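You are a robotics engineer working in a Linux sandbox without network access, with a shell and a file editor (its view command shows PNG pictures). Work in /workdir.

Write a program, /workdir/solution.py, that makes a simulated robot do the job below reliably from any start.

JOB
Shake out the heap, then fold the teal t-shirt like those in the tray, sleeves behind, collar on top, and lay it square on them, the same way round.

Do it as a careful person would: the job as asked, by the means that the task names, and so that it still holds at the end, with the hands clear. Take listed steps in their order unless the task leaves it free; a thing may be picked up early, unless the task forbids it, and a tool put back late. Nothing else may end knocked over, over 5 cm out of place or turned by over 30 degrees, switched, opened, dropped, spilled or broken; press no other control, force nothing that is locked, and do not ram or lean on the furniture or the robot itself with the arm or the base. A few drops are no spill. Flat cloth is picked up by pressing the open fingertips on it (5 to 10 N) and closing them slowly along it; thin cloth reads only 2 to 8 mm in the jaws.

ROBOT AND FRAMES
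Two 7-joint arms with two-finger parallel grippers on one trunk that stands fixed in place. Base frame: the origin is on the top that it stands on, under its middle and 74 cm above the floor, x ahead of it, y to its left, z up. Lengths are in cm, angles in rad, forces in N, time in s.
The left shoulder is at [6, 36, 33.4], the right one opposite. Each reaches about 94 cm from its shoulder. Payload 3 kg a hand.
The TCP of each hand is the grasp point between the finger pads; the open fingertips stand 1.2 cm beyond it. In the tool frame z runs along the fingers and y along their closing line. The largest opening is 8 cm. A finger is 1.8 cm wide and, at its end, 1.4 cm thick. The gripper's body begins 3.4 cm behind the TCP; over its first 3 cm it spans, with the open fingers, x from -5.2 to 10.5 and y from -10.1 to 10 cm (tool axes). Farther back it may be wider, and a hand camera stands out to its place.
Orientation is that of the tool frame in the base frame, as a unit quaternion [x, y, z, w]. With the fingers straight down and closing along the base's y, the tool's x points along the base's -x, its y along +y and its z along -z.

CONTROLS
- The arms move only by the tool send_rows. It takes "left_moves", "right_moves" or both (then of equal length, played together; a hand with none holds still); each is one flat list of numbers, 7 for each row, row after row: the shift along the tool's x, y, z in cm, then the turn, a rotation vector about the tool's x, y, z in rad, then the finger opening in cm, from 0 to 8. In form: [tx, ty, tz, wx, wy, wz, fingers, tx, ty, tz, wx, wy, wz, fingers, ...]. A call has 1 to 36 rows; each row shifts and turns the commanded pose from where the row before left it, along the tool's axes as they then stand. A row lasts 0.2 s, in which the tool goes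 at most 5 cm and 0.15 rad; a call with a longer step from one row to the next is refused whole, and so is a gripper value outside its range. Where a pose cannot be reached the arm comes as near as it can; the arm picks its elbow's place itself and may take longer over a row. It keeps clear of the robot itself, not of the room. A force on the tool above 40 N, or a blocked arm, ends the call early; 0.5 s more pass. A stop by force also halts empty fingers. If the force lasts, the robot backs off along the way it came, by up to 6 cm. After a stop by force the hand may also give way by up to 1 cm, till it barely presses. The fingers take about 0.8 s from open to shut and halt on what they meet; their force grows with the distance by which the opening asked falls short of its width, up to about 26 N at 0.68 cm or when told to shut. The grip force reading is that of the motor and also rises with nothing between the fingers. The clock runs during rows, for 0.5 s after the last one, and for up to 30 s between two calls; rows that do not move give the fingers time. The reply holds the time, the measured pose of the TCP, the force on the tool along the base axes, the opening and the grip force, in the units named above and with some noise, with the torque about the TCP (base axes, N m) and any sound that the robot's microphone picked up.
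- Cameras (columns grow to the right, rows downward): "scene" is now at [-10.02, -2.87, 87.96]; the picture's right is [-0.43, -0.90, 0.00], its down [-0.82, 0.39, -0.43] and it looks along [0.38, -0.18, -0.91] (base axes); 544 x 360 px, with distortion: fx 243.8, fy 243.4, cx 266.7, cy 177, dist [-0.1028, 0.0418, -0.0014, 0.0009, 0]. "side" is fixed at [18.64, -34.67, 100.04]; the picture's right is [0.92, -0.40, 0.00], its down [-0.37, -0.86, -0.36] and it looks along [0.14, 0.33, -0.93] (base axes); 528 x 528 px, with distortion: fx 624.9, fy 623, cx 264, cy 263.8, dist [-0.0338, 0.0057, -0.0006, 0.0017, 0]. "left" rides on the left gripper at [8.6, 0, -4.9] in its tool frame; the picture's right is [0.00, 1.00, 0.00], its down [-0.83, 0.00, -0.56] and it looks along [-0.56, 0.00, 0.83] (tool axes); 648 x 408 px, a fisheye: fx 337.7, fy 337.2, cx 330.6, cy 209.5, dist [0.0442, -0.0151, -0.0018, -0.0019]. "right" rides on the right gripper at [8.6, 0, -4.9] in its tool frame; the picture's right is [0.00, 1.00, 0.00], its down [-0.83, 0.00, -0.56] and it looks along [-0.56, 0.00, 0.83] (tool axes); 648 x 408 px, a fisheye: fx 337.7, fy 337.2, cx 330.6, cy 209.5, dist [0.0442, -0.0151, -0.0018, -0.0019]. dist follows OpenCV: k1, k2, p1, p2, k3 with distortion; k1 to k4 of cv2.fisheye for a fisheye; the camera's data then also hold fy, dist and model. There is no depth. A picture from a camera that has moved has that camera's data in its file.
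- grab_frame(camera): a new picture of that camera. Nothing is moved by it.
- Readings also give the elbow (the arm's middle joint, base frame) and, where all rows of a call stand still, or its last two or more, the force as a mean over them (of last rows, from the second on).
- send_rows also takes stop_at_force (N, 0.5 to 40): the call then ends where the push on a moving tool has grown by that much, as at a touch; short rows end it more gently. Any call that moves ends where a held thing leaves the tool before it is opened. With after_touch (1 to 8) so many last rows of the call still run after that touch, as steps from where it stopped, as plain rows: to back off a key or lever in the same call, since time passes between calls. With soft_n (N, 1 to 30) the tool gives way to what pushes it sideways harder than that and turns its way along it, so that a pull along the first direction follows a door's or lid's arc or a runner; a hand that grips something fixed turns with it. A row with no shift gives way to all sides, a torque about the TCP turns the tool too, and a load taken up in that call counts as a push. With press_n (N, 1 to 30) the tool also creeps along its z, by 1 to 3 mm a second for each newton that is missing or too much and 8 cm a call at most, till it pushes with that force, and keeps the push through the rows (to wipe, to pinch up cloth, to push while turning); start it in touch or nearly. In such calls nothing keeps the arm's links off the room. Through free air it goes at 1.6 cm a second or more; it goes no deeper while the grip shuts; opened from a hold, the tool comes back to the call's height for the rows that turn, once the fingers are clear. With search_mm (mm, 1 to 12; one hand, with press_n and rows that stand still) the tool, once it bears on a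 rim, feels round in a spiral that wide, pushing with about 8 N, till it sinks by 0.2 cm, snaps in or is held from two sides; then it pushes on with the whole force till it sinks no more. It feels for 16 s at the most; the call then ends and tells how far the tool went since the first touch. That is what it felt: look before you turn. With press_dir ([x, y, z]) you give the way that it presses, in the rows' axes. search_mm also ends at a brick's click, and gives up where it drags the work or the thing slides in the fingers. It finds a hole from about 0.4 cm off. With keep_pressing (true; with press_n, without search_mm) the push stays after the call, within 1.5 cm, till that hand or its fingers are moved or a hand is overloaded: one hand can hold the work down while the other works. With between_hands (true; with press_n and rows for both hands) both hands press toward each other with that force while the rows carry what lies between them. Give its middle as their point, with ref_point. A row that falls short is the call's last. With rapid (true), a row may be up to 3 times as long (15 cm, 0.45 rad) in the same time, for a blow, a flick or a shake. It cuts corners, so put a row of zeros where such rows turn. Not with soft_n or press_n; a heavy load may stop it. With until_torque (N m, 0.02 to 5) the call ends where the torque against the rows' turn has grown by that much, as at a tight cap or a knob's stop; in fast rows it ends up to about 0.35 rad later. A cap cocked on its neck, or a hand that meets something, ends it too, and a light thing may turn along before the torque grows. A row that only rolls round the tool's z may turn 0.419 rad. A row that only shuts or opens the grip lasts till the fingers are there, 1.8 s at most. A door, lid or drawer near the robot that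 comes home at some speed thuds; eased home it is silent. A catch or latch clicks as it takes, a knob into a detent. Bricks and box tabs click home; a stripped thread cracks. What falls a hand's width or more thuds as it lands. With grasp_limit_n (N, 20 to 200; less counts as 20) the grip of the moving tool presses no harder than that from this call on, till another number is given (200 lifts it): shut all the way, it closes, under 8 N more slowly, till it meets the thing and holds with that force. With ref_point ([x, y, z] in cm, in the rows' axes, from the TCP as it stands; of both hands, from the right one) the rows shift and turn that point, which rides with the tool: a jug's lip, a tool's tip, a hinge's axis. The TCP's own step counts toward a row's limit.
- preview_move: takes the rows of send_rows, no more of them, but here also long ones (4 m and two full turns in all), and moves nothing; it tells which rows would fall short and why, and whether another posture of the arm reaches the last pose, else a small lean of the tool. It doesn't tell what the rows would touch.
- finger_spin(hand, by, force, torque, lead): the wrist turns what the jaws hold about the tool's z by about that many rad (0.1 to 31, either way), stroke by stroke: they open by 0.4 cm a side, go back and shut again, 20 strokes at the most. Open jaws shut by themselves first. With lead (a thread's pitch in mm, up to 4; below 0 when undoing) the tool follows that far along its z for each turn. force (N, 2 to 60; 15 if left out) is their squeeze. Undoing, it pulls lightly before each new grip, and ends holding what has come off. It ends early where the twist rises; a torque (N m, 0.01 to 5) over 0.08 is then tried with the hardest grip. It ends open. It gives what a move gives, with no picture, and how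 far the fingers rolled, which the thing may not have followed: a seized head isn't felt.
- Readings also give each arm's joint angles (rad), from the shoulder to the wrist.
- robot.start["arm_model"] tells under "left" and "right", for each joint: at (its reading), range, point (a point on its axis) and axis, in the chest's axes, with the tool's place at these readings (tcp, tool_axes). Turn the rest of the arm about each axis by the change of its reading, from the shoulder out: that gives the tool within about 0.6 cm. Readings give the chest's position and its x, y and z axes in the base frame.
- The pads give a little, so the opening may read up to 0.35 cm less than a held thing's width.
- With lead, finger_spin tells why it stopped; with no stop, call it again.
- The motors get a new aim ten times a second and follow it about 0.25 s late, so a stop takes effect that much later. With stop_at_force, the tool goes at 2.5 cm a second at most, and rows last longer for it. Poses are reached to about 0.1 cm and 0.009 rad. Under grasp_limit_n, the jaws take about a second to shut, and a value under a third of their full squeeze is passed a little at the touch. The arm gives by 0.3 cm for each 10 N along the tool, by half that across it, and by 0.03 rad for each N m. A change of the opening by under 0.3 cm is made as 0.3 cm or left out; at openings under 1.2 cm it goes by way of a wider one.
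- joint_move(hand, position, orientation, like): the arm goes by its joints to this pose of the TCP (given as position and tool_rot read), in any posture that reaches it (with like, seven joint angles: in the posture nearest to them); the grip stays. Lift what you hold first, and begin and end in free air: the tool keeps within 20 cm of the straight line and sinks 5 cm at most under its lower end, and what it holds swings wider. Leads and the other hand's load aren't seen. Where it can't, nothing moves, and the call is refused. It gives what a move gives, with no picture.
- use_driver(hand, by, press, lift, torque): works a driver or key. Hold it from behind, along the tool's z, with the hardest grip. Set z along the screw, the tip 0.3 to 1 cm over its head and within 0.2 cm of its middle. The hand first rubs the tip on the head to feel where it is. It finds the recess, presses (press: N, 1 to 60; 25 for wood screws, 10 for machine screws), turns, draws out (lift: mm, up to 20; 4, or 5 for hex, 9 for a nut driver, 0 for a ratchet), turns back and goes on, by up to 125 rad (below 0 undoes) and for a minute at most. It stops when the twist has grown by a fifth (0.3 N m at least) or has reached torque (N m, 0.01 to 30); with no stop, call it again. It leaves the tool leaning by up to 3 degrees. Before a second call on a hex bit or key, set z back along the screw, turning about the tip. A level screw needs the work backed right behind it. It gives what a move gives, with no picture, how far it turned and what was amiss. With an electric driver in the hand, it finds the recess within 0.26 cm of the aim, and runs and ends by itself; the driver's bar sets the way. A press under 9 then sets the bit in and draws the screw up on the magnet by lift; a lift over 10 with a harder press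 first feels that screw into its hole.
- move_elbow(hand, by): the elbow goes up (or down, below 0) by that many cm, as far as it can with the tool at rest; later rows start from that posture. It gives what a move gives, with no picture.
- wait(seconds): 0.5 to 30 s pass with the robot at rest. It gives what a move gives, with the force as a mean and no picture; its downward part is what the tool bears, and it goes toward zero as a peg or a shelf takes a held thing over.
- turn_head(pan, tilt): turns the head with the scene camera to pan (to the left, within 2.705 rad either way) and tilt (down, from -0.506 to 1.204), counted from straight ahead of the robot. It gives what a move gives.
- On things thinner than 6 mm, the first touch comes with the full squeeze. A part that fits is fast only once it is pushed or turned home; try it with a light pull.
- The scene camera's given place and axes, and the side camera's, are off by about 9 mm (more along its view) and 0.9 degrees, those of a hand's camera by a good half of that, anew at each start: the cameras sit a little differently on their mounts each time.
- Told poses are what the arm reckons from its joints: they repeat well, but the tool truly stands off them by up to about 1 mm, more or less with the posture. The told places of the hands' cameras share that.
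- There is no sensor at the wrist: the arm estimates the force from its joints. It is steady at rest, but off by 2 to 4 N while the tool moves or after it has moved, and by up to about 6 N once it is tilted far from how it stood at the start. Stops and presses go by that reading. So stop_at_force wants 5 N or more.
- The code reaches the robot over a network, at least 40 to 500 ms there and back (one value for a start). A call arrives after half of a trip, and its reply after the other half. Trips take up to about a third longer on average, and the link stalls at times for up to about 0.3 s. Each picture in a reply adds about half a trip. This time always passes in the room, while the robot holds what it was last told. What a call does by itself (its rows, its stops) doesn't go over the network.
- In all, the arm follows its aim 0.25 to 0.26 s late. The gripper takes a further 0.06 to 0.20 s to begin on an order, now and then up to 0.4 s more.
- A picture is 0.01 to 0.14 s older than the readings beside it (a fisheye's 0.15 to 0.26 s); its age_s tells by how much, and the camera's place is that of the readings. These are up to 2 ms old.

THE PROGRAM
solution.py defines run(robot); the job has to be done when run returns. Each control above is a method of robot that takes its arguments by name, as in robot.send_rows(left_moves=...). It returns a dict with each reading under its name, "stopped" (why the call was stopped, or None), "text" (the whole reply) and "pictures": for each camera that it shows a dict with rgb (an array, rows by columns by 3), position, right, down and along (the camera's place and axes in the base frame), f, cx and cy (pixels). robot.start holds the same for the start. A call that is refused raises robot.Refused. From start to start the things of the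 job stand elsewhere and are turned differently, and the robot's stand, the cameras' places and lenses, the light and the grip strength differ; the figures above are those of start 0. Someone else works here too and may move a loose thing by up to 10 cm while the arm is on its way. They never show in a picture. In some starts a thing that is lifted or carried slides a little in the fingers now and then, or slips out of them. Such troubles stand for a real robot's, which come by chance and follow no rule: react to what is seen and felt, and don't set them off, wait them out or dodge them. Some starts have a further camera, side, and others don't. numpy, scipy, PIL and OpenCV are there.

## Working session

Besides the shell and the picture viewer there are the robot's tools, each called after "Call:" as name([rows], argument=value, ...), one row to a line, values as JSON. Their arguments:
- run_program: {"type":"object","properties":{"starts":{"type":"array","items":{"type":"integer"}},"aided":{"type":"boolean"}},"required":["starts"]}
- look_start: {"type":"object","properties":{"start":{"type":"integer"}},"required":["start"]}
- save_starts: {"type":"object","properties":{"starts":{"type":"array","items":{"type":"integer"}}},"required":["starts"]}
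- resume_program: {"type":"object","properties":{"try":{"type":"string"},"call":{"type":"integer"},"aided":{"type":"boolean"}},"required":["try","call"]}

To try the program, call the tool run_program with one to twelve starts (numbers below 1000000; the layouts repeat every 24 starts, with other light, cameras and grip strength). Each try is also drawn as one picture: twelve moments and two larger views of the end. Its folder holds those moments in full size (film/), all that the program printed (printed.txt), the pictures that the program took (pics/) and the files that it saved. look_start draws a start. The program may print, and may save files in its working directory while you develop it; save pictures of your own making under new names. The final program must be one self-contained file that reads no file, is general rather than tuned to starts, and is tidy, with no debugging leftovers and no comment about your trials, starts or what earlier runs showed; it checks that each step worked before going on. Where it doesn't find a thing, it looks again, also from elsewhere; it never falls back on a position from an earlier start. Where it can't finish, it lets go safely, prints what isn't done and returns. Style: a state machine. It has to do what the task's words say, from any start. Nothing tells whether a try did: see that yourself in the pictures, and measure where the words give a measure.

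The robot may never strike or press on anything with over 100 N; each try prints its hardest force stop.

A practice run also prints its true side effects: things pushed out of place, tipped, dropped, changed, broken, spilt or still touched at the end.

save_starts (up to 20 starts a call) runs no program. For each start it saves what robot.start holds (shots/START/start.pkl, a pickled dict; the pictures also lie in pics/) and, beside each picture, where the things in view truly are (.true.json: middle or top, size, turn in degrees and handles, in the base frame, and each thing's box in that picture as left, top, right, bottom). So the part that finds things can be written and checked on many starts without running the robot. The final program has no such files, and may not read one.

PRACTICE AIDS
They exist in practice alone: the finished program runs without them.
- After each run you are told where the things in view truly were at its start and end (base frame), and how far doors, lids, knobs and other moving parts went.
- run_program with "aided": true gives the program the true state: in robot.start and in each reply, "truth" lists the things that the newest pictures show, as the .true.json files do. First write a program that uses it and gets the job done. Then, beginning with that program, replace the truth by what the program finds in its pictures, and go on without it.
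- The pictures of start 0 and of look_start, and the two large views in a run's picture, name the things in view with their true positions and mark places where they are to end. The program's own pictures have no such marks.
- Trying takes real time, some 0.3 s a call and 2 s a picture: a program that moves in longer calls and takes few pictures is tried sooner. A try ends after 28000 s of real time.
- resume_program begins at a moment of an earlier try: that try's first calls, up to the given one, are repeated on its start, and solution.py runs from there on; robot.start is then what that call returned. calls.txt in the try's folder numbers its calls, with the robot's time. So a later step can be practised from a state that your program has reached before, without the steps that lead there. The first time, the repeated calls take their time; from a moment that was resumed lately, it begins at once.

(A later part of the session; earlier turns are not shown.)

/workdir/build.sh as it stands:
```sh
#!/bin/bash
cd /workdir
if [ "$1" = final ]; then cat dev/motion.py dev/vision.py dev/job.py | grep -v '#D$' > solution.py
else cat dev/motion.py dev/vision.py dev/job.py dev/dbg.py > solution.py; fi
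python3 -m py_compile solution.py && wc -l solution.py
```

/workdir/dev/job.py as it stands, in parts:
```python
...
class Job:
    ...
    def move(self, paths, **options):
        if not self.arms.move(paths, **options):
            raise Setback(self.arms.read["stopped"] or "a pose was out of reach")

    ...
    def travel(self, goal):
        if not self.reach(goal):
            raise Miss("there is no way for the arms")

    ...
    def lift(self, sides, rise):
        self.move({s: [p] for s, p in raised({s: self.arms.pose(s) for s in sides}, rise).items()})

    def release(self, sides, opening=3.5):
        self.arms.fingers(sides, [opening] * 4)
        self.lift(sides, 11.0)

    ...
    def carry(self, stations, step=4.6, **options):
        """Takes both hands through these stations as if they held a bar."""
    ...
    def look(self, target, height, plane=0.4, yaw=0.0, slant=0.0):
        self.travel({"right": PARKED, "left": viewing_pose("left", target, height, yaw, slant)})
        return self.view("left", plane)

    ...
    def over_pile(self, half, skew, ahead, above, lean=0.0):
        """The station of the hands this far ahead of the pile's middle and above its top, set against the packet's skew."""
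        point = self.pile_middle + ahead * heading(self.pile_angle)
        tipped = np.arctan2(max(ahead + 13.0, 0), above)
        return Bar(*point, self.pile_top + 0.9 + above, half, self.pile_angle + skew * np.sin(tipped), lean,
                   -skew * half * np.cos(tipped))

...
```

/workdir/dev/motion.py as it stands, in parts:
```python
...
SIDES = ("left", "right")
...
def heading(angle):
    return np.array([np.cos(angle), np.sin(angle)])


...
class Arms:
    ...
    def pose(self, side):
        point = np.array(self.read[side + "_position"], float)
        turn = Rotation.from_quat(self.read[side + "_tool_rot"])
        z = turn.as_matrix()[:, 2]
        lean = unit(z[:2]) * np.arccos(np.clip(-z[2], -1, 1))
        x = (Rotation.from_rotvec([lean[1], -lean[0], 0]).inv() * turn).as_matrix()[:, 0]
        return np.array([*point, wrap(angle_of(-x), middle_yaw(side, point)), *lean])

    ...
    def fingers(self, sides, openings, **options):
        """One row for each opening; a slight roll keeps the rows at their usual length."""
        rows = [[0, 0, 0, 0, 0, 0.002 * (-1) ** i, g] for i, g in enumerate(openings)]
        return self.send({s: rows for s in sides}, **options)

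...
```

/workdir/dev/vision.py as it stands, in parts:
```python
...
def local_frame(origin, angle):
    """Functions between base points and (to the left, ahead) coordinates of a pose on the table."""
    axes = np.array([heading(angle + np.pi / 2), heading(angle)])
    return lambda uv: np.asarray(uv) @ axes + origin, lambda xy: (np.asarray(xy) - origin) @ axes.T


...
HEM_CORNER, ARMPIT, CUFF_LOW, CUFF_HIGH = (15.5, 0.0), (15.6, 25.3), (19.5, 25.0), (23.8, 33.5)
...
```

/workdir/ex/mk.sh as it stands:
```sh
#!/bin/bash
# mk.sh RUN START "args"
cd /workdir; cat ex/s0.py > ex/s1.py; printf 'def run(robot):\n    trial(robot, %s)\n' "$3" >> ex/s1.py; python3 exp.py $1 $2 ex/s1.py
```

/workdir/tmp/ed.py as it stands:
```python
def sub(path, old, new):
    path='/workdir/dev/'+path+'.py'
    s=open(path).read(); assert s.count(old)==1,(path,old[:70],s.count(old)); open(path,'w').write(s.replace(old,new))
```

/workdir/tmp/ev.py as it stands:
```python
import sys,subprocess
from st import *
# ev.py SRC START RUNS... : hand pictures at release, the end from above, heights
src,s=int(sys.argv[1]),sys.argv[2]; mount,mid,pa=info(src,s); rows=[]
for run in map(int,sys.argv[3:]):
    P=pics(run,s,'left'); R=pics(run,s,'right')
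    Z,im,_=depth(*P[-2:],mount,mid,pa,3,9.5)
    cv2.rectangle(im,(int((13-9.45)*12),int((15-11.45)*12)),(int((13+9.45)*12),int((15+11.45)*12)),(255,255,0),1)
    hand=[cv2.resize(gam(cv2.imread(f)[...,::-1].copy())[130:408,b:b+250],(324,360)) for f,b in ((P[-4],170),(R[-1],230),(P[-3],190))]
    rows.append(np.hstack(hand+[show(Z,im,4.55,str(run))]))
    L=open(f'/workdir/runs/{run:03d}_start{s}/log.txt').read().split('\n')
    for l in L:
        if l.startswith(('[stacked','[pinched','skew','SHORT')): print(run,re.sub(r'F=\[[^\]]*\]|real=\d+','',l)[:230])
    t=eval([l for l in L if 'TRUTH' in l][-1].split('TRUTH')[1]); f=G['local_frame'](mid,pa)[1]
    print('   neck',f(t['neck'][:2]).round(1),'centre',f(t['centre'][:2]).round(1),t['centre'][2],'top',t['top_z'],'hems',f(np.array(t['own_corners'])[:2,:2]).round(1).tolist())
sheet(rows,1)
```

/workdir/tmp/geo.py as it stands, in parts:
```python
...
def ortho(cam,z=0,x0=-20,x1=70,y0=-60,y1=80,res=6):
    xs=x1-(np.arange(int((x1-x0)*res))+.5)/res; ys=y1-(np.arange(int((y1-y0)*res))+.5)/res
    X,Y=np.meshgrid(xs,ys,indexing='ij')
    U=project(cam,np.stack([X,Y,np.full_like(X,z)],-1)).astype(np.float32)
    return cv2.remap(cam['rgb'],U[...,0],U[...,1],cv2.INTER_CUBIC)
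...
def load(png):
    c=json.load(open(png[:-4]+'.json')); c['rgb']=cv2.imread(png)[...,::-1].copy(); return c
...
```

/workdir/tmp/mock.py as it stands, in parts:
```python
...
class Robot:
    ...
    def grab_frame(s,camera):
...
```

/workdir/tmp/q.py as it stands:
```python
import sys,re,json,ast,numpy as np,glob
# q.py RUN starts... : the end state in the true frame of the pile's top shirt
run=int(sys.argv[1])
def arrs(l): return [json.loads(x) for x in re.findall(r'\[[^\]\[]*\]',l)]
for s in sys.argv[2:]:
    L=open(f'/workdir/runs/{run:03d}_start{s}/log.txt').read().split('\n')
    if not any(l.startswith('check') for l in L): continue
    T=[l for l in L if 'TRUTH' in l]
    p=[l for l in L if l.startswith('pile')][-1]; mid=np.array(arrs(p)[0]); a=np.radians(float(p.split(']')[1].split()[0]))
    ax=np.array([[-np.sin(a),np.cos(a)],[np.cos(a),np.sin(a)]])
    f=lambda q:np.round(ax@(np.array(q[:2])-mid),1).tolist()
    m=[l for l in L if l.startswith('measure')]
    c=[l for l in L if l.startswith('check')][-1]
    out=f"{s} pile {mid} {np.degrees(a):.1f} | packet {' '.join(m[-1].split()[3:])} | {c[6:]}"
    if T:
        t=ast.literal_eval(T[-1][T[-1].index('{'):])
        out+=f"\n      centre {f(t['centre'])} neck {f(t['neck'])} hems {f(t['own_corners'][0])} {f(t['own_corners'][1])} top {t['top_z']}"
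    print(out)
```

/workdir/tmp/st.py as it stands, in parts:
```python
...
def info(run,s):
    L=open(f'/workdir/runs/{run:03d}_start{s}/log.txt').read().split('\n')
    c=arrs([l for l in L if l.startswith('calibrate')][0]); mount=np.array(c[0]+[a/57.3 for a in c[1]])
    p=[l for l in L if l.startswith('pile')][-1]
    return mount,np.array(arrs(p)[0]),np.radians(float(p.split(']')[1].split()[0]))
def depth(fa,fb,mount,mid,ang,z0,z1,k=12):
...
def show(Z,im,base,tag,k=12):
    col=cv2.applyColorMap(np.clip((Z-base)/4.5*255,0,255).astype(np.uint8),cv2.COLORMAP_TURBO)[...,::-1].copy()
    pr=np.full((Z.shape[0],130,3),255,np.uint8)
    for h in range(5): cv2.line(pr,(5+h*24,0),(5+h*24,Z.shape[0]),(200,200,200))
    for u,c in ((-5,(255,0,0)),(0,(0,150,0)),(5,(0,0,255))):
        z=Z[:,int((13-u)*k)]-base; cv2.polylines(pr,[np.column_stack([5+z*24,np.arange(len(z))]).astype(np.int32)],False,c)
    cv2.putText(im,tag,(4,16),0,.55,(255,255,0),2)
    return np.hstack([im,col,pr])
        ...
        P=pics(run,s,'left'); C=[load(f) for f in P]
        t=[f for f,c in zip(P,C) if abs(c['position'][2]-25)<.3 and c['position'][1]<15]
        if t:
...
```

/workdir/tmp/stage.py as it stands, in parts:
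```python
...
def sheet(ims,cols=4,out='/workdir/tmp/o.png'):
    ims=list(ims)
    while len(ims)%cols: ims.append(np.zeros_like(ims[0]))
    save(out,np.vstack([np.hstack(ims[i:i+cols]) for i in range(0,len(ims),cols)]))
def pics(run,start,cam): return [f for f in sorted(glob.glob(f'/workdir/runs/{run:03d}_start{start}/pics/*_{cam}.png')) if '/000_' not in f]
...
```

```bash
cd /workdir && ex/mk.sh 51 146 "[44.92, -8.41], -0.02, 18.61, last=((3.2, 6.2, -0.3), (8.6, 4.2, -0.4)), away=((9.6, 5.4, -0.3), (9.6, 12.0, -0.2)), shift=-1.0"
```

```text
(no output)
```

Call:
resume_program(try="051_start146", call=126, aided=true)

```text
start 146: the program ran to its end; ended at 309 s after 30 calls; force stops 0; side effects: none; picture: runs/055_start146/film.png
truly, at the start (base frame, cm): teal t-shirt middle [33.4, -32.6, 3.2], its own corners (two of the hem, then the upper outer ends) [[40.8, -35.4, 0.1], [33.8, -33.2, 0.1], [32.8, -21.6, 0.1], [35.3, -41.9, 0.1]], the middle of its top edge [26.6, -27.2, 0.5], 21% lying open
truly, at the end (base frame, cm): teal t-shirt middle [48.0, 35.4, 5.9], its own corners (two of the hem, then the upper outer ends) [[38.5, 31.7, 5.7], [41.8, 41.7, 6.7], [45.9, 30.6, 6.7], [45.2, 39.5, 5.5]], the middle of its top edge [36.1, 35.8, 4.7], 28% lying open; folded teal t-shirt middle [47.0, 35.5, 3.5], turned 85.0 degrees; folded teal t-shirt middle [46.0, 35.7, 1.4], turned 82.0 degrees; t-shirt tray middle [46.4, 35.1, 1.2], turned 84.0 degrees
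```

```bash
cd /workdir/tmp && python3 ev.py 51 146 54 55
```

```text
54 [pinched] t=270.7  L [46.31, -1.38, 2.2, -1.59, 0.0, -0.15] gap=0.86  E=[26.0, 22.0, 56.0] R [46.09, -15.63, 2.29, 1.55, 0.01, 0.15] gap=0.45  E=[27.0, -32.0, 58.0]
54 skew [9.75, 9.55]
54 [stacked] t=292.6  L [55.88, 42.08, 9.34, -1.63, -0.4, 0.01] gap=0.7  E=[27.0, 34.0, 58.0] R [54.81, 27.27, 9.35, 1.5, -0.15, 0.3] gap=0.38  E=[28.0, -13.0, 41.0]
   neck [  0.5 -12.1] centre [ 0.  -0.1] 6.1 top 8.5 hems [[-6.5, -9.3], [6.6, -8.1]]
55 [pinched] t=271.1  L [47.15, -1.46, 2.15, -1.59, 0.01, -0.15] gap=0.9  E=[26.0, 22.0, 55.0] R [46.74, -15.64, 2.22, 1.55, -0.0, 0.15] gap=0.86  E=[26.0, -30.0, 58.0]
55 skew [8.04, 9.19]
55 [stacked] t=291.6  L [55.59, 42.04, 9.05, -1.69, -0.4, -0.0] gap=0.8  E=[27.0, 37.0, 58.0] R [53.78, 27.48, 8.84, 1.45, -0.2, 0.3] gap=0.8  E=[30.0, -15.0, 40.0]
   neck [ -0.5 -11.1] centre [0.1 0.8] 5.9 top 8.3 hems [[-4.3, -8.4], [5.9, -5.9]]
```

View /workdir/tmp/o.png

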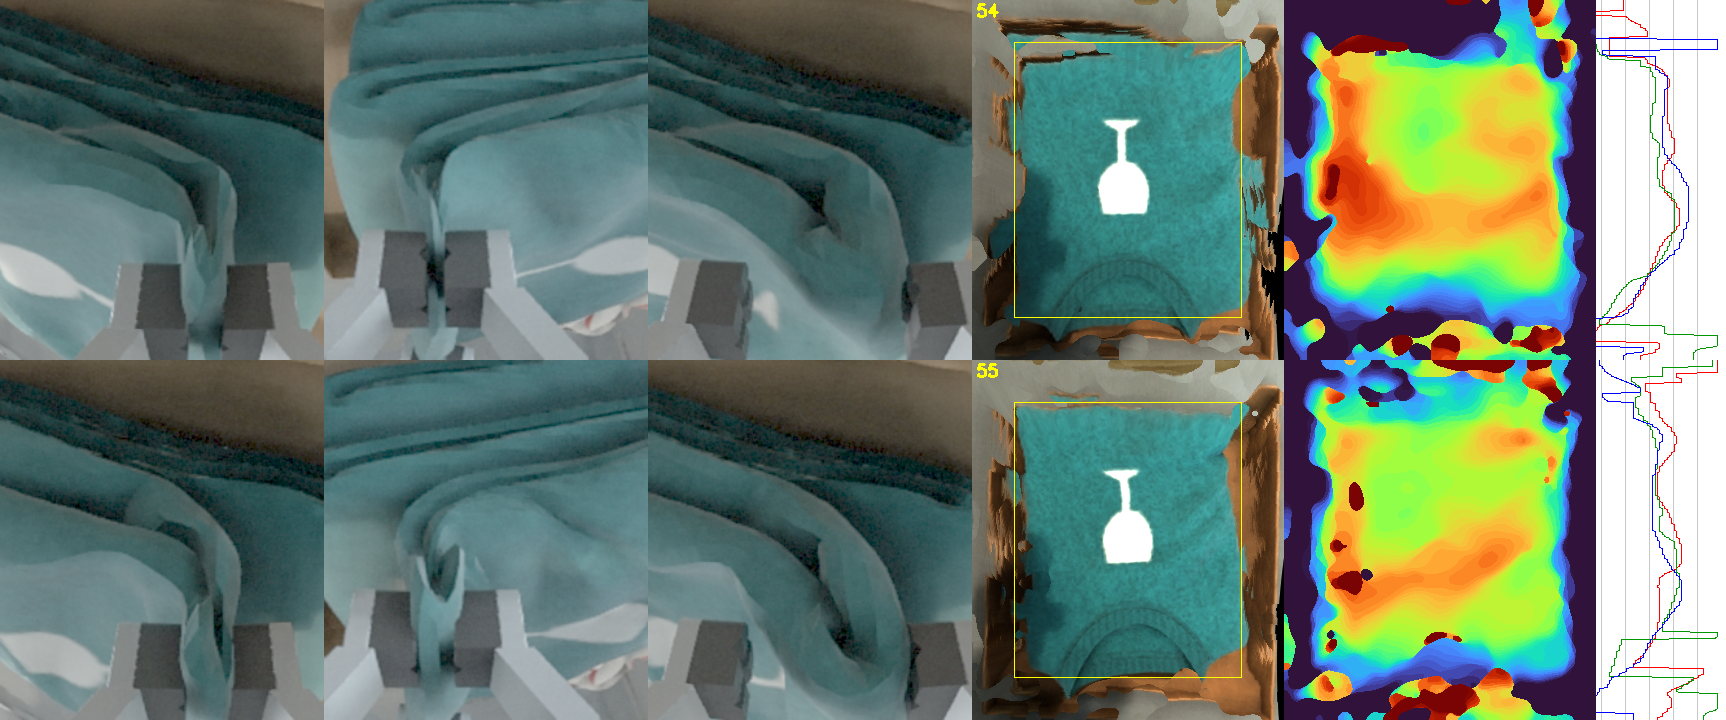

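```bash
cd /workdir/tmp && cat > strips.py <<'E'
import sys
from stage import *
# strips.py RUN starts : the strip and the packet on the table
run=int(sys.argv[1]); ims=[]
for s in sys.argv[2:]:
    P=pics(run,s,'left'); C=[load(f) for f in P]
    a=[c for c in C if abs(c['position'][2]-56)<.3 and c['position'][1]<10]; b=[c for c in C if abs(c['position'][2]-38)<.3 and c['position'][1]<10]
    if not b: continue
    y=b[0]['position'][1]; o=[]
    for c in (a[1],b[0]):
        im=ortho(c,1.5,18,69,y-12.5,y+12.5,8.4).astype(np.float32); t=im[...,1]>1.2*im[...,0]
        o.append(np.clip((im/np.median(im[t][:,1]))**1.8*135,0,255).astype(np.uint8))
    o=np.hstack(o); cv2.putText(o,s,(4,16),0,.55,(255,255,0),2); ims.append(o)
sheet(ims,4)
E
python3 strips.py 50 103 104 105 107 52 54 60 61
```

```text
(no output)
```

View /workdir/tmp/o.png

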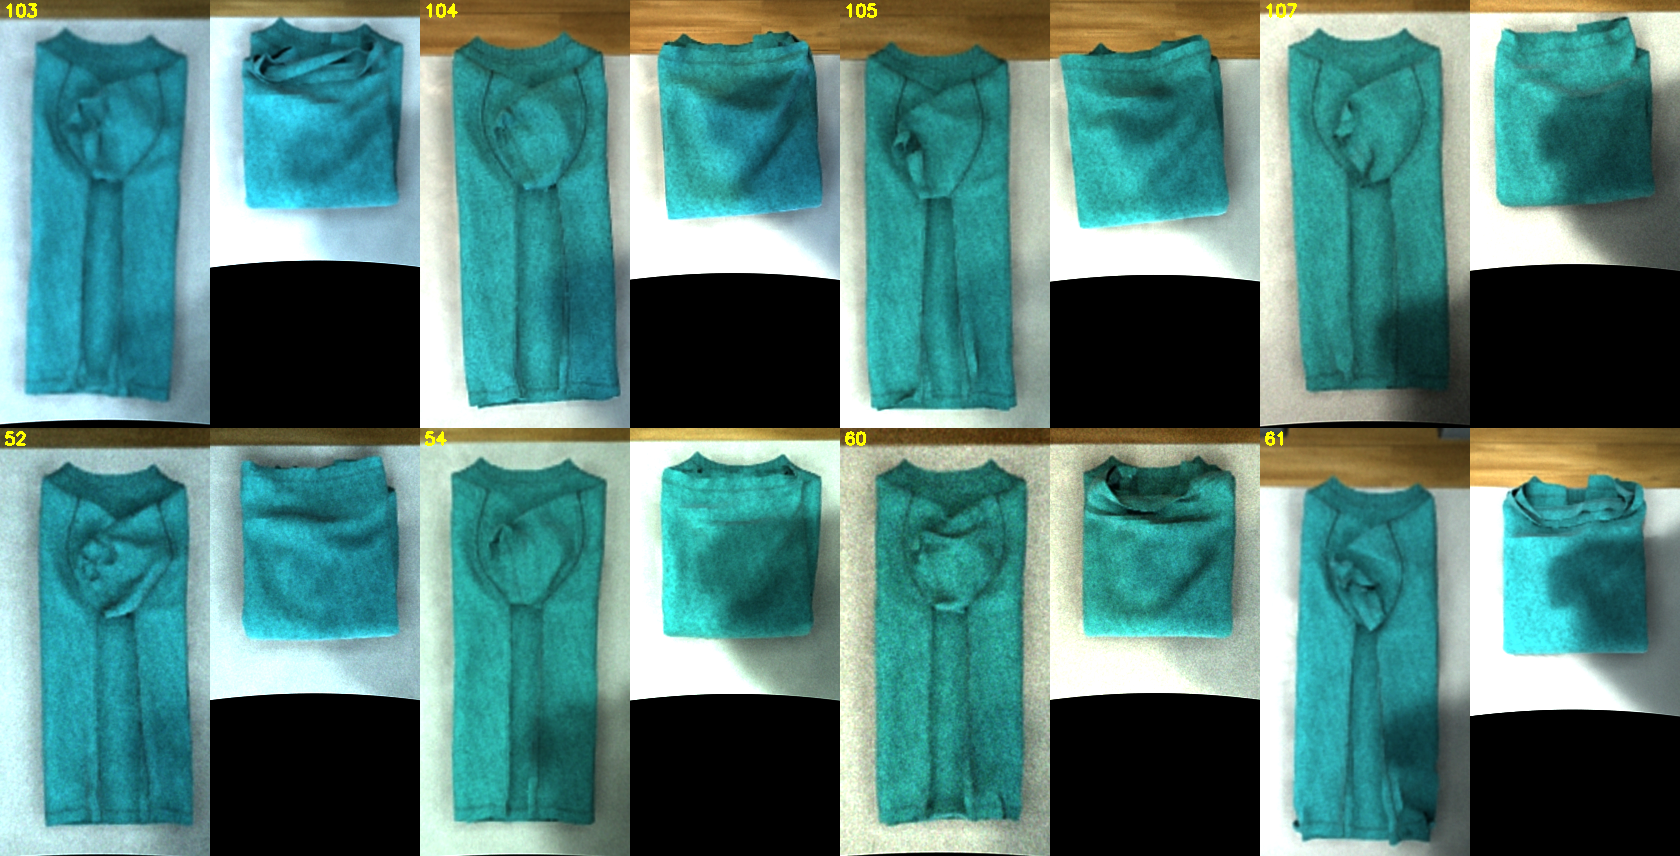

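```bash
cd /workdir && python3 tmp/q.py 50 103 104 105 107 52 54 60 61 93 99 | cut -c1-200; cd tmp; python3 top.py 50 104 105 107 54
```

```text
103 pile [47.38 33.8 ] 18.7 | packet -0.04 width 18.72 length 22.51 out 0.35 | [-10.1, -11.7] [9.86, 11.77] 413.12 21.84 print -0.15 -1.71 3.61 overhang 1.23
      centre [-0.2, 1.2] neck [0.0, -10.7] hems [-6.0, -7.6] [5.7, -6.9] top 8.1
104 pile [43.18 39.44] 1.2 | packet 0.06 width 18.65 length 21.68 out 0.15 | [-10.55, -11.79] [10.41, 11.43] 407.56 19.84 print 0.15 -1.58 2.88 overhang 1.71
      centre [0.2, 1.0] neck [-0.6, -10.4] hems [-5.4, -7.5] [6.6, -8.1] top 8.2
105 pile [41.51 38.92] 10.2 | packet 0.07 width 18.59 length 22.0 out 0.44 | [-9.17, -11.29] [10.1, 11.93] 394.76 21.84 print 0.06 -0.94 3.63 overhang 1.2
      centre [0.2, 1.6] neck [1.0, -10.0] hems [-5.2, -8.8] [5.1, -7.1] top 8.4
107 pile [48.23 33.57] -6.8 | packet 0.01 width 19.04 length 22.64 out 0.42 | [-10.12, -10.51] [10.17, 12.33] 400.96 20.92 print -0.37 0.62 4.02 overhang 1.44
      centre [0.1, 2.0] neck [0.2, -8.2] hems [-4.1, -10.1] [6.1, -5.7] top 8.5
52 pile [50.43 41.33] 1.7 | packet 0.03 width 18.83 length 22.29 out 0.3 | [-11.18, -10.54] [9.61, 12.01] 398.56 21.56 print -0.21 0.46 3.79 overhang 2.3
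      centre [-0.2, 2.2] neck [-1.9, -8.3] hems [-6.6, -7.9] [2.7, -6.0] top 8.4
54 pile [47.87 35.78] 6.0 | packet -0.03 width 19.02 length 22.44 out 0.41 | [-10.62, -11.44] [10.67, 12.23] 427.0 23.0 print -0.68 -1.14 3.89 overhang 1.71
      centre [-0.2, 1.5] neck [-1.0, -10.2] hems [-2.8, -6.9] [6.5, -6.4] top 8.3
60 pile [48.02 41.36] 12.1 | packet -0.03 width 18.39 length 22.01 out 0.24 | [-9.99, -10.53] [9.24, 12.28] 386.36 22.64 print 0.2 -0.25 4.2 overhang 1.36
      centre [0.2, 2.2] neck [-1.0, -9.1] hems [-5.1, -6.4] [4.8, -5.9] top 8.4
61 pile [45.87 40.01] 3.3 | packet 0.03 width 17.32 length 21.59 out 0.29 | [-9.24, -10.97] [8.89, 11.32] 356.36 20.76 print -0.48 -1.37 3.78 overhang 0.44
      centre [-0.1, 1.4] neck [-0.8, -9.8] hems [-4.5, -8.3] [3.8, -6.9] top 8.8
93 pile [42.12 39.22] -6.2 | packet -0.04 width 19.05 length 22.51 out 0.17 | [-10.02, -10.73] [9.07, 11.38] 380.04 22.84 print -0.81 -1.02 4.06 overhang 1.18
      centre [-0.1, 1.0] neck [-0.4, -9.8] hems [-5.2, -9.5] [6.0, -5.7] top 8.6
99 pile [42.64 38.39] -12.2 | packet 0.06 width 18.97 length 21.9 out 0.65 | [-9.56, -12.14] [10.53, 11.04] 410.68 20.64 print 0.24 -1.5 3.16 overhang 1.67
      centre [0.2, 0.6] neck [1.0, -10.8] hems [-5.2, -9.6] [7.0, -8.4] top 8.2
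```

```bash
cd /workdir/tmp && cp ../dev/job.py ../old/job_051.py && cat > p3.py <<'E'
from ed import sub
sub('job','''    def release(self, sides, opening=3.5):
        self.arms.fingers(sides, [opening] * 4)
        self.lift(sides, 11.0)
''','''    def release(self, sides, opening=3.5, onward=None):
        """Opens the hands and lifts them clear; given the way onward, the fingers tip the gripped end over that way."""
        self.arms.fingers(sides, [opening] * 4)
        if onward is not None:
            self.move({s: [self.arms.pose(s) + [*(1.1 * heading(onward)), 1.2, 0, 0, 0]] for s in sides})
        self.lift(sides, 11.0)
''')
sub('job','''            (u, v), short = grips[hand], 1.7 if hand == far else 1.2
            flap = u - crease
''','''            u, v = grips[hand]
            flap, (short, landing) = u - crease, (1.9, 4.0) if hand == far else (1.2, 2.8)
''')
sub('job','''(-0.7, 0.7, 2, 0.4), (-1, 1, 2.8, 0))]''','''(-0.7, 0.7, 2, 0.4), (-1, 1, landing, 0))]''')
sub('job','''        self.release(SIDES, 3.0)
''','''        self.release(SIDES, 3.0, angle - side * np.pi / 2)
''')
sub('job','''        end = min(2 * (length - self.pile_size[1]) - 5.0, length - 3.7)''','''        end = min(2 * (length - self.pile_size[1]) - 3.6, length - 2.8)''')
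sub('job','''(0.8, 9, -0.25), (1.0, 4.2, -0.3)]''','''(0.8, 10, -0.3), (1.0, 5.6, -0.4)]''')
sub('job','''        self.release(SIDES, 3.5)
        self.axis, self.misses''','''        self.release(SIDES, 3.5, angle)
        self.axis, self.misses''')
sub('job','''self.over_pile(half, skew, -15.7, 25.5, -0.3), 4)[1:]:''','''self.over_pile(half, skew, *STACKING_TRACK[0]), 4)[1:]:''')
sub('job','''            self.carry([self.over_pile(half, skew, -15.7, 25.5, -0.3)], 3.5, rest=2)''','''            self.carry([self.over_pile(half, skew, *STACKING_TRACK[0])], 3.5, rest=2)''')
sub('job','''        track = (-15.0, 21.5, -0.3), (-10.3, 17.5, -0.3), (-3.2, 10.5, -0.2), (2.7, 5.0, -0.1), (7.5, 3.2, 0.0)
        self.carry([self.over_pile(half, skew, *point) for point in track], 2.5, rest=1)
''','''        self.carry([self.over_pile(half, skew, *point) for point in STACKING_TRACK[1:]], 2.5, rest=1)
''')
sub('job','''        self.arms.fingers(SIDES, [3.5] * 3)
        self.carry([self.over_pile(half, skew, 8.8, z) for z in (4.4, 12.0)], 2.0)
''','''        self.release(SIDES, 3.5, self.pile_angle)
''')
sub('job','''HELD_GAP = 0.1 ''','''# The hands' way over the pile with the hanging packet: ahead of the pile's middle, above its top, and their lean.
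STACKING_TRACK = [(-16.2, 25.5, -0.3), (-15.5, 21.2, -0.3), (-10.9, 17.2, -0.3), (-4.0, 10.5, -0.2), (2.2, 6.2, -0.3), (7.6, 4.2, -0.4)]
HELD_GAP = 0.1 ''')
sub('job','''        pb = local_frame(self.pile_middle, self.pile_angle)[0]  #D
        self.travel({"left": np.array([*pb([-18, 0]), 16, self.pile_angle + 0.9, *(heading(self.pile_angle + 1.57) * 0.3)])}); self.robot.grab_frame(camera="left")  #D
''','''        pb = local_frame(self.pile_middle, self.pile_angle)[0]  #D
        self.travel({"left": np.array([*pb([-18, 0]), 16, self.pile_angle + 0.9, *(heading(self.pile_angle + 1.57) * 0.3)])}); self.robot.grab_frame(camera="left")  #D
        for along in (-4.0, 4.0): self.look(self.pile_middle + along * heading(self.pile_angle), 29.0, self.pile_top + 2, self.pile_angle + 1.5)  #D
''')
sub('job','''abs(span - 2 * CUFF_HIGH[0]) > 5.5 or not 14.0 < flank < 41.0 or''','''not (39.5 < span < 53.5 and 14.0 < flank < 41.0) or''')
E
python3 p3.py; cd .. && ./build.sh && python3 tmp/mock.py 2>&1 | tail -4 | cut -c1-200
```

```text
1141 solution.py
[landed] t=341.5 real=3 L [57.76, 1.77, 5.6, -1.57, -0.4, -0.15] gap=0.4 F=[0.0, 0.0, 0.0] E=[19.0, 26.0, 62.0] R [57.83, -14.04, 5.6, 1.58, -0.4, 0.1] gap=0.4 F=[0.0, 0.0, 0.0] E=[-4.0, -33.0, 64.0]
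[STATE withdraw] t=345.2 real=3 L [58.86, 1.78, 17.8, -1.57, -0.4, -0.15] gap=3.5 F=[0.0, 0.0, 0.0] E=[19.0, 26.0, 62.0] R [58.93, -14.03, 17.8, 1.58, -0.4, 0.1] gap=3.5 F=[0.0, 0.0, 0.0] E=[-4.0, -33

3.0278091430664062
```

Call:
run_program(starts=[152,153,154,155,156,157,158,159,160,161,162,188], aided=true)

```text
start 152: the program ran to its end; ended at 310 s after 170 calls; force stops 3, the hardest at 40 N; side effects: none; picture: runs/056_start152/film.png
truly, at the start (base frame, cm): teal t-shirt middle [26.6, -29.3, 3.2], its own corners (two of the hem, then the upper outer ends) [[34.5, -28.5, 0.1], [27.3, -29.7, 0.1], [21.2, -19.7, 0.1], [32.5, -36.8, 0.1]], the middle of its top edge [18.2, -27.5, 0.5], 20% lying open
truly, at the end (base frame, cm): teal t-shirt middle [44.4, 39.6, 6.0], its own corners (two of the hem, then the upper outer ends) [[34.3, 32.8, 5.6], [35.5, 44.7, 6.4], [43.1, 34.9, 6.7], [41.5, 43.4, 5.8]], the middle of its top edge [33.4, 39.6, 5.1], 26% lying open; folded teal t-shirt middle [42.9, 39.7, 3.5], turned 91.0 degrees; folded teal t-shirt middle [41.9, 39.4, 1.4], turned 88.0 degrees; t-shirt tray middle [42.4, 39.3, 1.2], turned 89.0 degrees

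start 153: the program ran to its end; ended at 309 s after 169 calls; force stops 2, the hardest at 40 N; side effects: none; picture: runs/056_start153/film.png
truly, at the start (base frame, cm): teal t-shirt middle [29.6, -26.5, 3.2], its own corners (two of the hem, then the upper outer ends) [[37.4, -27.3, 0.1], [30.2, -26.9, 0.1], [26.3, -15.9, 0.1], [33.7, -35.0, 0.1]], the middle of its top edge [21.6, -22.8, 0.5], 20% lying open
truly, at the end (base frame, cm): teal t-shirt middle [43.2, 39.1, 5.9], its own corners (two of the hem, then the upper outer ends) [[33.2, 33.3, 5.1], [32.3, 40.9, 5.2], [42.0, 33.6, 5.9], [39.8, 43.1, 5.7]], the middle of its top edge [32.2, 37.4, 4.9], 25% lying open; folded teal t-shirt middle [41.3, 39.0, 3.5], turned 100.0 degrees; folded teal t-shirt middle [40.2, 37.8, 1.4], turned 98.0 degrees; t-shirt tray middle [40.8, 38.5, 1.2], turned 99.0 degrees

start 154: the program ran to its end; ended at 343 s after 191 calls; force stops 10, the hardest at 40 N; side effects: none; picture: runs/056_start154/film.png
truly, at the start (base frame, cm): teal t-shirt middle [29.0, -28.7, 3.2], its own corners (two of the hem, then the upper outer ends) [[36.7, -30.6, 0.1], [29.6, -29.2, 0.1], [27.3, -17.8, 0.1], [32.0, -37.7, 0.1]], the middle of its top edge [21.7, -24.0, 0.5], 20% lying open
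truly, at the end (base frame, cm): teal t-shirt middle [46.9, 41.0, 6.1], its own corners (two of the hem, then the upper outer ends) [[35.6, 35.0, 5.1], [35.5, 44.1, 4.9], [48.3, 35.7, 6.5], [45.4, 44.0, 5.5]], the middle of its top edge [36.7, 39.5, 5.6], 23% lying open; folded teal t-shirt middle [43.6, 40.4, 3.5], turned 97.0 degrees; folded teal t-shirt middle [42.4, 39.4, 1.4], turned 95.0 degrees; t-shirt tray middle [43.1, 39.8, 1.2], turned 96.0 degrees

start 155: the program ran to its end; ended at 379 s after 200 calls; force stops 0; side effects: none; picture: runs/056_start155/film.png
truly, at the start (base frame, cm): teal t-shirt middle [28.3, -22.7, 3.2], its own corners (two of the hem, then the upper outer ends) [[36.0, -24.6, 0.1], [28.9, -23.2, 0.1], [26.5, -11.8, 0.1], [31.3, -31.7, 0.1]], the middle of its top edge [21.0, -18.0, 0.5], 21% lying open
truly, at the end (base frame, cm): teal t-shirt middle [49.5, 33.4, 5.9], its own corners (two of the hem, then the upper outer ends) [[36.1, 28.7, 5.7], [38.8, 43.7, 5.7], [48.6, 29.9, 6.3], [51.3, 39.9, 5.4]], the middle of its top edge [39.2, 33.7, 6.0], 26% lying open; folded teal t-shirt middle [48.0, 33.7, 3.5], turned 83.0 degrees; folded teal t-shirt middle [47.0, 34.1, 1.4], turned 80.0 degrees; t-shirt tray middle [47.4, 33.3, 1.2], turned 82.0 degrees

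start 156: the program ran to its end; ended at 321 s after 172 calls; force stops 0; side effects: none; picture: runs/056_start156/film.png
truly, at the start (base frame, cm): teal t-shirt middle [23.7, -21.4, 3.2], its own corners (two of the hem, then the upper outer ends) [[31.4, -19.3, 0.1], [24.4, -21.6, 0.1], [16.9, -12.7, 0.1], [30.6, -27.8, 0.1]], the middle of its top edge [15.0, -20.8, 0.5], 21% lying open
truly, at the end (base frame, cm): teal t-shirt middle [49.8, 41.7, 5.9], its own corners (two of the hem, then the upper outer ends) [[43.0, 32.6, 5.1], [38.8, 43.5, 5.0], [49.3, 36.0, 6.2], [46.0, 43.1, 5.2]], the middle of its top edge [38.7, 38.5, 4.7], 28% lying open; folded teal t-shirt middle [47.8, 41.5, 3.5], turned 102.0 degrees; folded teal t-shirt middle [46.8, 40.3, 1.4], turned 99.0 degrees; t-shirt tray middle [47.4, 41.0, 1.2], turned 100.0 degrees

start 157: the program ran to its end; ended at 310 s after 167 calls; force stops 0; side effects: none; picture: runs/056_start157/film.png
truly, at the start (base frame, cm): teal t-shirt middle [31.6, -21.0, 3.2], its own corners (two of the hem, then the upper outer ends) [[38.9, -17.9, 0.1], [32.4, -21.1, 0.1], [23.7, -13.3, 0.1], [39.4, -26.4, 0.1]], the middle of its top edge [22.9, -21.6, 0.5], 21% lying open
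truly, at the end (base frame, cm): teal t-shirt middle [47.0, 40.2, 5.9], its own corners (two of the hem, then the upper outer ends) [[38.3, 32.7, 5.3], [37.5, 45.3, 5.6], [44.0, 35.6, 6.2], [44.0, 42.9, 5.0]], the middle of its top edge [35.4, 39.8, 4.7], 28% lying open; folded teal t-shirt middle [45.7, 40.0, 3.5], turned 93.0 degrees; folded teal t-shirt middle [44.6, 39.4, 1.4], turned 90.0 degrees; t-shirt tray middle [45.2, 39.5, 1.2], turned 92.0 degrees

start 158: the program ran to its end; ended at 335 s after 173 calls; force stops 0; side effects: none; picture: runs/056_start158/film.png
truly, at the start (base frame, cm): teal t-shirt middle [32.4, -32.2, 3.2], its own corners (two of the hem, then the upper outer ends) [[40.0, -29.8, 0.1], [33.2, -32.4, 0.1], [25.3, -23.8, 0.1], [39.6, -38.3, 0.1]], the middle of its top edge [23.7, -32.0, 0.5], 21% lying open
truly, at the end (base frame, cm): teal t-shirt middle [52.9, 34.3, 5.9], its own corners (two of the hem, then the upper outer ends) [[42.0, 26.7, 6.6], [40.8, 38.6, 5.9], [52.6, 29.6, 6.5], [50.3, 38.6, 5.6]], the middle of its top edge [42.5, 32.6, 5.8], 27% lying open; folded teal t-shirt middle [51.1, 33.9, 3.5], turned 96.0 degrees; folded teal t-shirt middle [49.9, 33.0, 1.4], turned 94.0 degrees; t-shirt tray middle [50.6, 33.4, 1.2], turned 95.0 degrees

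start 159: the program ran to its end; ended at 386 s after 201 calls; force stops 1, the hardest at 40 N; side effects: none; picture: runs/056_start159/film.png
truly, at the start (base frame, cm): teal t-shirt middle [30.5, -32.7, 3.2], its own corners (two of the hem, then the upper outer ends) [[38.1, -30.5, 0.1], [31.3, -32.9, 0.1], [23.5, -24.2, 0.1], [37.6, -38.9, 0.1]], the middle of its top edge [21.8, -32.3, 0.5], 21% lying open
truly, at the end (base frame, cm): teal t-shirt middle [53.3, 36.2, 5.8], its own corners (two of the hem, then the upper outer ends) [[44.0, 28.5, 5.8], [39.9, 38.6, 5.8], [53.9, 33.3, 5.9], [50.7, 40.5, 5.4]], the middle of its top edge [43.1, 33.4, 5.7], 26% lying open; folded teal t-shirt middle [50.5, 36.2, 3.5], turned 99.0 degrees; folded teal t-shirt middle [49.4, 35.1, 1.4], turned 97.0 degrees; t-shirt tray middle [50.1, 35.7, 1.2], turned 98.0 degrees

start 160: the program ran to its end; ended at 316 s after 173 calls; force stops 0; side effects: none; picture: runs/056_start160/film.png
truly, at the start (base frame, cm): teal t-shirt middle [26.0, -34.4, 3.2], its own corners (two of the hem, then the upper outer ends) [[33.9, -35.4, 0.1], [26.6, -34.8, 0.1], [23.0, -23.7, 0.1], [30.0, -42.9, 0.1]], the middle of its top edge [18.2, -30.5, 0.5], 20% lying open
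truly, at the end (base frame, cm): teal t-shirt middle [51.9, 35.3, 6.0], its own corners (two of the hem, then the upper outer ends) [[40.7, 30.3, 5.8], [41.7, 41.5, 5.1], [51.1, 30.6, 6.6], [49.6, 38.8, 6.4]], the middle of its top edge [41.3, 35.9, 5.5], 26% lying open; folded teal t-shirt middle [49.8, 35.1, 3.5], turned 88.0 degrees; folded teal t-shirt middle [48.8, 35.1, 1.4], turned 85.0 degrees; t-shirt tray middle [49.3, 34.7, 1.2], turned 86.0 degrees

start 161: the program ran to its end; ended at 305 s after 176 calls; force stops 3, the hardest at 40 N; side effects: none; picture: runs/056_start161/film.png
truly, at the start (base frame, cm): teal t-shirt middle [35.2, -27.6, 3.2], its own corners (two of the hem, then the upper outer ends) [[42.9, -25.7, 0.1], [35.9, -27.8, 0.1], [28.5, -18.8, 0.1], [42.0, -34.1, 0.1]], the middle of its top edge [26.5, -26.9, 0.5], 21% lying open
truly, at the end (base frame, cm): teal t-shirt middle [48.3, 35.7, 5.8], its own corners (two of the hem, then the upper outer ends) [[39.0, 28.8, 5.3], [36.4, 39.6, 5.6], [47.7, 32.3, 6.5], [43.0, 39.2, 5.5]], the middle of its top edge [37.4, 33.9, 5.3], 27% lying open; folded teal t-shirt middle [46.8, 35.9, 3.5], turned 98.0 degrees; folded teal t-shirt middle [45.6, 34.9, 1.4], turned 96.0 degrees; t-shirt tray middle [46.3, 35.4, 1.2], turned 97.0 degrees

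start 162: the program ran to its end; ended at 364 s after 187 calls; force stops 0; side effects: none; picture: runs/056_start162/film.png
truly, at the start (base frame, cm): teal t-shirt middle [23.6, -25.2, 3.2], its own corners (two of the hem, then the upper outer ends) [[31.0, -28.0, 0.1], [24.0, -25.8, 0.1], [23.0, -14.2, 0.1], [25.5, -34.5, 0.1]], the middle of its top edge [16.8, -19.8, 0.5], 21% lying open
truly, at the end (base frame, cm): teal t-shirt middle [51.1, 39.8, 5.8], its own corners (two of the hem, then the upper outer ends) [[41.6, 30.2, 6.0], [39.5, 41.8, 5.2], [49.9, 35.4, 5.7], [48.2, 43.8, 5.5]], the middle of its top edge [40.9, 36.4, 5.3], 27% lying open; folded teal t-shirt middle [49.0, 39.5, 3.5], turned 99.0 degrees; folded teal t-shirt middle [47.9, 38.4, 1.4], turned 96.0 degrees; t-shirt tray middle [48.6, 39.0, 1.2], turned 98.0 degrees

start 188: the program ran to its end; ended at 309 s after 172 calls; force stops 0; side effects: none; picture: runs/056_start188/film.png
truly, at the start (base frame, cm): teal t-shirt middle [24.4, -27.0, 3.2], its own corners (two of the hem, then the upper outer ends) [[31.9, -29.8, 0.1], [24.9, -27.6, 0.1], [23.9, -16.0, 0.1], [26.3, -36.3, 0.1]], the middle of its top edge [17.7, -21.5, 0.5], 20% lying open
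truly, at the end (base frame, cm): teal t-shirt middle [40.2, 40.9, 5.9], its own corners (two of the hem, then the upper outer ends) [[29.1, 35.8, 6.0], [28.9, 47.2, 5.6], [37.4, 40.0, 6.6], [36.9, 43.1, 5.4]], the middle of its top edge [29.7, 38.7, 6.1], 27% lying open; folded teal t-shirt middle [38.5, 40.7, 3.5], turned 96.0 degrees; folded teal t-shirt middle [37.3, 39.9, 1.4], turned 93.0 degrees; t-shirt tray middle [38.1, 40.2, 1.2], turned 94.0 degrees
```

```bash
cd /workdir; S="152 153 154 155 156 157 158 159 160 161 162 188"; python3 tmp/q.py 56 $S | cut -c1-200; for s in $S; do echo -n "$s: "; grep -E "^\[STATE|SETBACK" runs/056_start$s/log.txt | sed -E 's/^\[STATE ([a-z_]+)\].*/\1/' | tr '\n' ' '; echo; done; cd tmp; cat > st2.py <<'E'
from st import *
run=int(sys.argv[1]); ims=[]
for s in sys.argv[2:]:
    mount,mid,pa=info(run,s); P=pics(run,s,'left'); t=[f for f in P if abs(load(f)['position'][2]-29)<.3 and load(f)['position'][1]>15]
    Z,im,_=depth(*t[-2:],mount,mid,pa,3,9.5)
    cv2.rectangle(im,(int((13-9.45)*12),int((15-11.25)*12)),(int((13+9.45)*12),int((15+11.65)*12)),(255,255,0),1)
    ims.append(cv2.resize(show(Z,im,4.55,s)[:,:624],None,fx=.88,fy=.88))
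sheet(ims,3)
E
python3 st2.py 56 $S
```

```text
152 pile [43.19 39.64] 1.1 | packet 0.01 width 18.73 length 22.02 out 0.15 | [-9.91, -10.82] [9.4, 11.61] 387.0 22.16 print 0.42 -1.02 3.49 overhang 1.05
      centre [-0.1, 1.2] neck [0.2, -9.8] hems [-6.7, -9.0] [5.2, -7.6] top 8.2
153 pile [41.55 39.05] 9.8 | packet -0.04 width 18.31 length 22.13 out 0.22 | [-9.54, -10.49] [8.98, 11.79] 381.64 22.36 print 0.17 -0.16 3.19 overhang 0.86
      centre [-0.2, 1.6] neck [-0.0, -9.5] hems [-4.3, -9.2] [3.4, -8.8] top 8.2
154 pile [43.78 40.38] 7.1 | packet -0.01 width 17.15 length 22.42 out 0.21 | [-8.74, -10.2] [8.8, 12.31] 363.52 21.04 print 0.5 2.25 3.52 overhang 1.57
      centre [0.2, 3.2] neck [0.0, -7.1] hems [-4.3, -8.8] [4.7, -7.8] top 8.5
155 pile [48.2  33.51] -6.6 | packet -0.03 width 17.68 length 24.31 out 0.71 | [-9.54, -11.97] [9.78, 10.72] 378.68 20.96 print -1.1 0.86 3.89 overhang 1.07
      centre [0.0, 1.3] neck [-0.9, -9.0] hems [-6.2, -11.5] [9.0, -10.5] top 8.3
156 pile [47.95 41.51] 11.8 | packet 0.04 width 19.61 length 22.0 out 0.16 | [-11.39, -11.89] [10.01, 12.81] 419.36 20.24 print 0.7 -0.84 3.62 overhang 2.38
      centre [-0.2, 1.8] neck [-1.1, -9.7] hems [-7.7, -6.7] [3.8, -8.6] top 7.9
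157 pile [45.93 39.99] 3.9 | packet 0.04 width 19.21 length 21.73 out 0.24 | [-10.13, -11.45] [10.59, 11.68] 413.44 21.84 print 0.52 -1.3 3.23 overhang 1.73
      centre [0.1, 1.1] neck [0.5, -10.5] hems [-6.8, -8.1] [5.9, -8.1] top 8.8
158 pile [51.25 33.85] 6.6 | packet 0.02 width 19.0 length 23.54 out 0.28 | [-10.03, -10.7] [10.74, 11.55] 407.36 23.24 print 0.42 0.62 4.17 overhang 1.68
      centre [0.3, 1.7] neck [-0.2, -8.8] hems [-6.0, -10.0] [5.9, -9.8] top 8.2
159 pile [50.56 35.94] 8.8 | packet -0.04 width 17.76 length 22.55 out 0.16 | [-10.14, -10.36] [8.99, 12.81] 381.36 20.92 print 0.24 1.79 2.85 overhang 2.04
      centre [-0.2, 2.7] neck [-1.4, -7.8] hems [-6.3, -7.6] [4.3, -10.1] top 8.0
160 pile [50.04 34.85] -2.1 | packet -0.02 width 18.95 length 22.39 out 0.34 | [-10.03, -10.43] [9.7, 11.88] 389.92 22.12 print 1.17 0.75 4.23 overhang 1.14
      centre [0.5, 1.8] neck [0.7, -8.8] hems [-4.9, -9.2] [6.3, -8.6] top 8.6
161 pile [47.05 35.89] 8.4 | packet -0.02 width 19.23 length 23.1 out 0.16 | [-11.15, -11.52] [9.46, 12.14] 426.32 22.56 print -0.37 -0.26 4.82 overhang 2.03
      centre [-0.4, 1.2] neck [-0.6, -9.8] hems [-5.8, -9.0] [5.2, -10.0] top 8.3
162 pile [49.2  39.42] 9.4 | packet -0.02 width 19.06 length 23.1 out 0.38 | [-10.73, -10.65] [9.58, 12.34] 404.88 23.6 print 0.23 0.67 3.24 overhang 1.9
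      centre [0.1, 1.9] neck [-1.6, -8.7] hems [-7.9, -9.0] [3.9, -9.2] top 7.9
188 pile [38.74 40.56] 5.9 | packet -0.02 width 19.3 length 21.83 out 0.48 | [-9.78, -10.49] [11.13, 11.86] 402.24 21.8 print -0.3 -0.05 3.65 overhang 2.34
      centre [0.2, 1.5] neck [-0.9, -9.2] hems [-3.7, -10.1] [7.6, -9.1] top 8.3
152: survey shake_out hang take_end open_out inspect take_corners lay_out inspect draw_flat inspect fold_left fold_right fold_hem stack check withdraw 
153: survey shake_out hang take_end open_out inspect take_corners lay_out inspect draw_flat inspect fold_left fold_right fold_hem stack check withdraw 
154: survey shake_out hang take_end open_out inspect take_corners lay_out inspect draw_flat inspect fold_left fold_right fold_hem stack check withdraw 
155: survey shake_out hang take_end open_out inspect take_corners lay_out inspect draw_flat SETBACK the pinch caught no cloth recover inspect draw_flat SETBACK the pinch caught no cloth recover inspect draw_flat inspect fold_left fold_right fold_hem stack check withdraw 
156: survey shake_out hang take_end open_out inspect take_corners lay_out inspect draw_flat inspect fold_left fold_right fold_hem stack check withdraw 
157: survey shake_out hang take_end open_out inspect take_corners lay_out inspect draw_flat inspect fold_left fold_right fold_hem stack check withdraw 
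158: survey shake_out hang take_end open_out inspect take_corners lay_out inspect draw_flat inspect fold_left fold_right fold_hem stack check withdraw 
159: survey shake_out hang take_end open_out inspect take_corners shake_out hang take_end open_out inspect take_corners lay_out inspect draw_flat inspect fold_left fold_right fold_hem stack check withdraw 
160: survey shake_out hang take_end open_out inspect take_sleeves lay_out inspect draw_flat inspect fold_left fold_right fold_hem stack check withdraw 
161: survey shake_out hang take_end open_out inspect take_corners lay_out inspect draw_flat inspect fold_left fold_right fold_hem stack check withdraw 
162: survey shake_out hang take_end open_out inspect take_corners lay_out inspect draw_flat SETBACK the pinch caught no cloth recover inspect draw_flat inspect fold_left fold_right fold_hem stack check withdraw 
188: survey shake_out hang take_end open_out inspect take_corners lay_out inspect draw_flat inspect fold_left fold_right fold_hem stack check withdraw 
```

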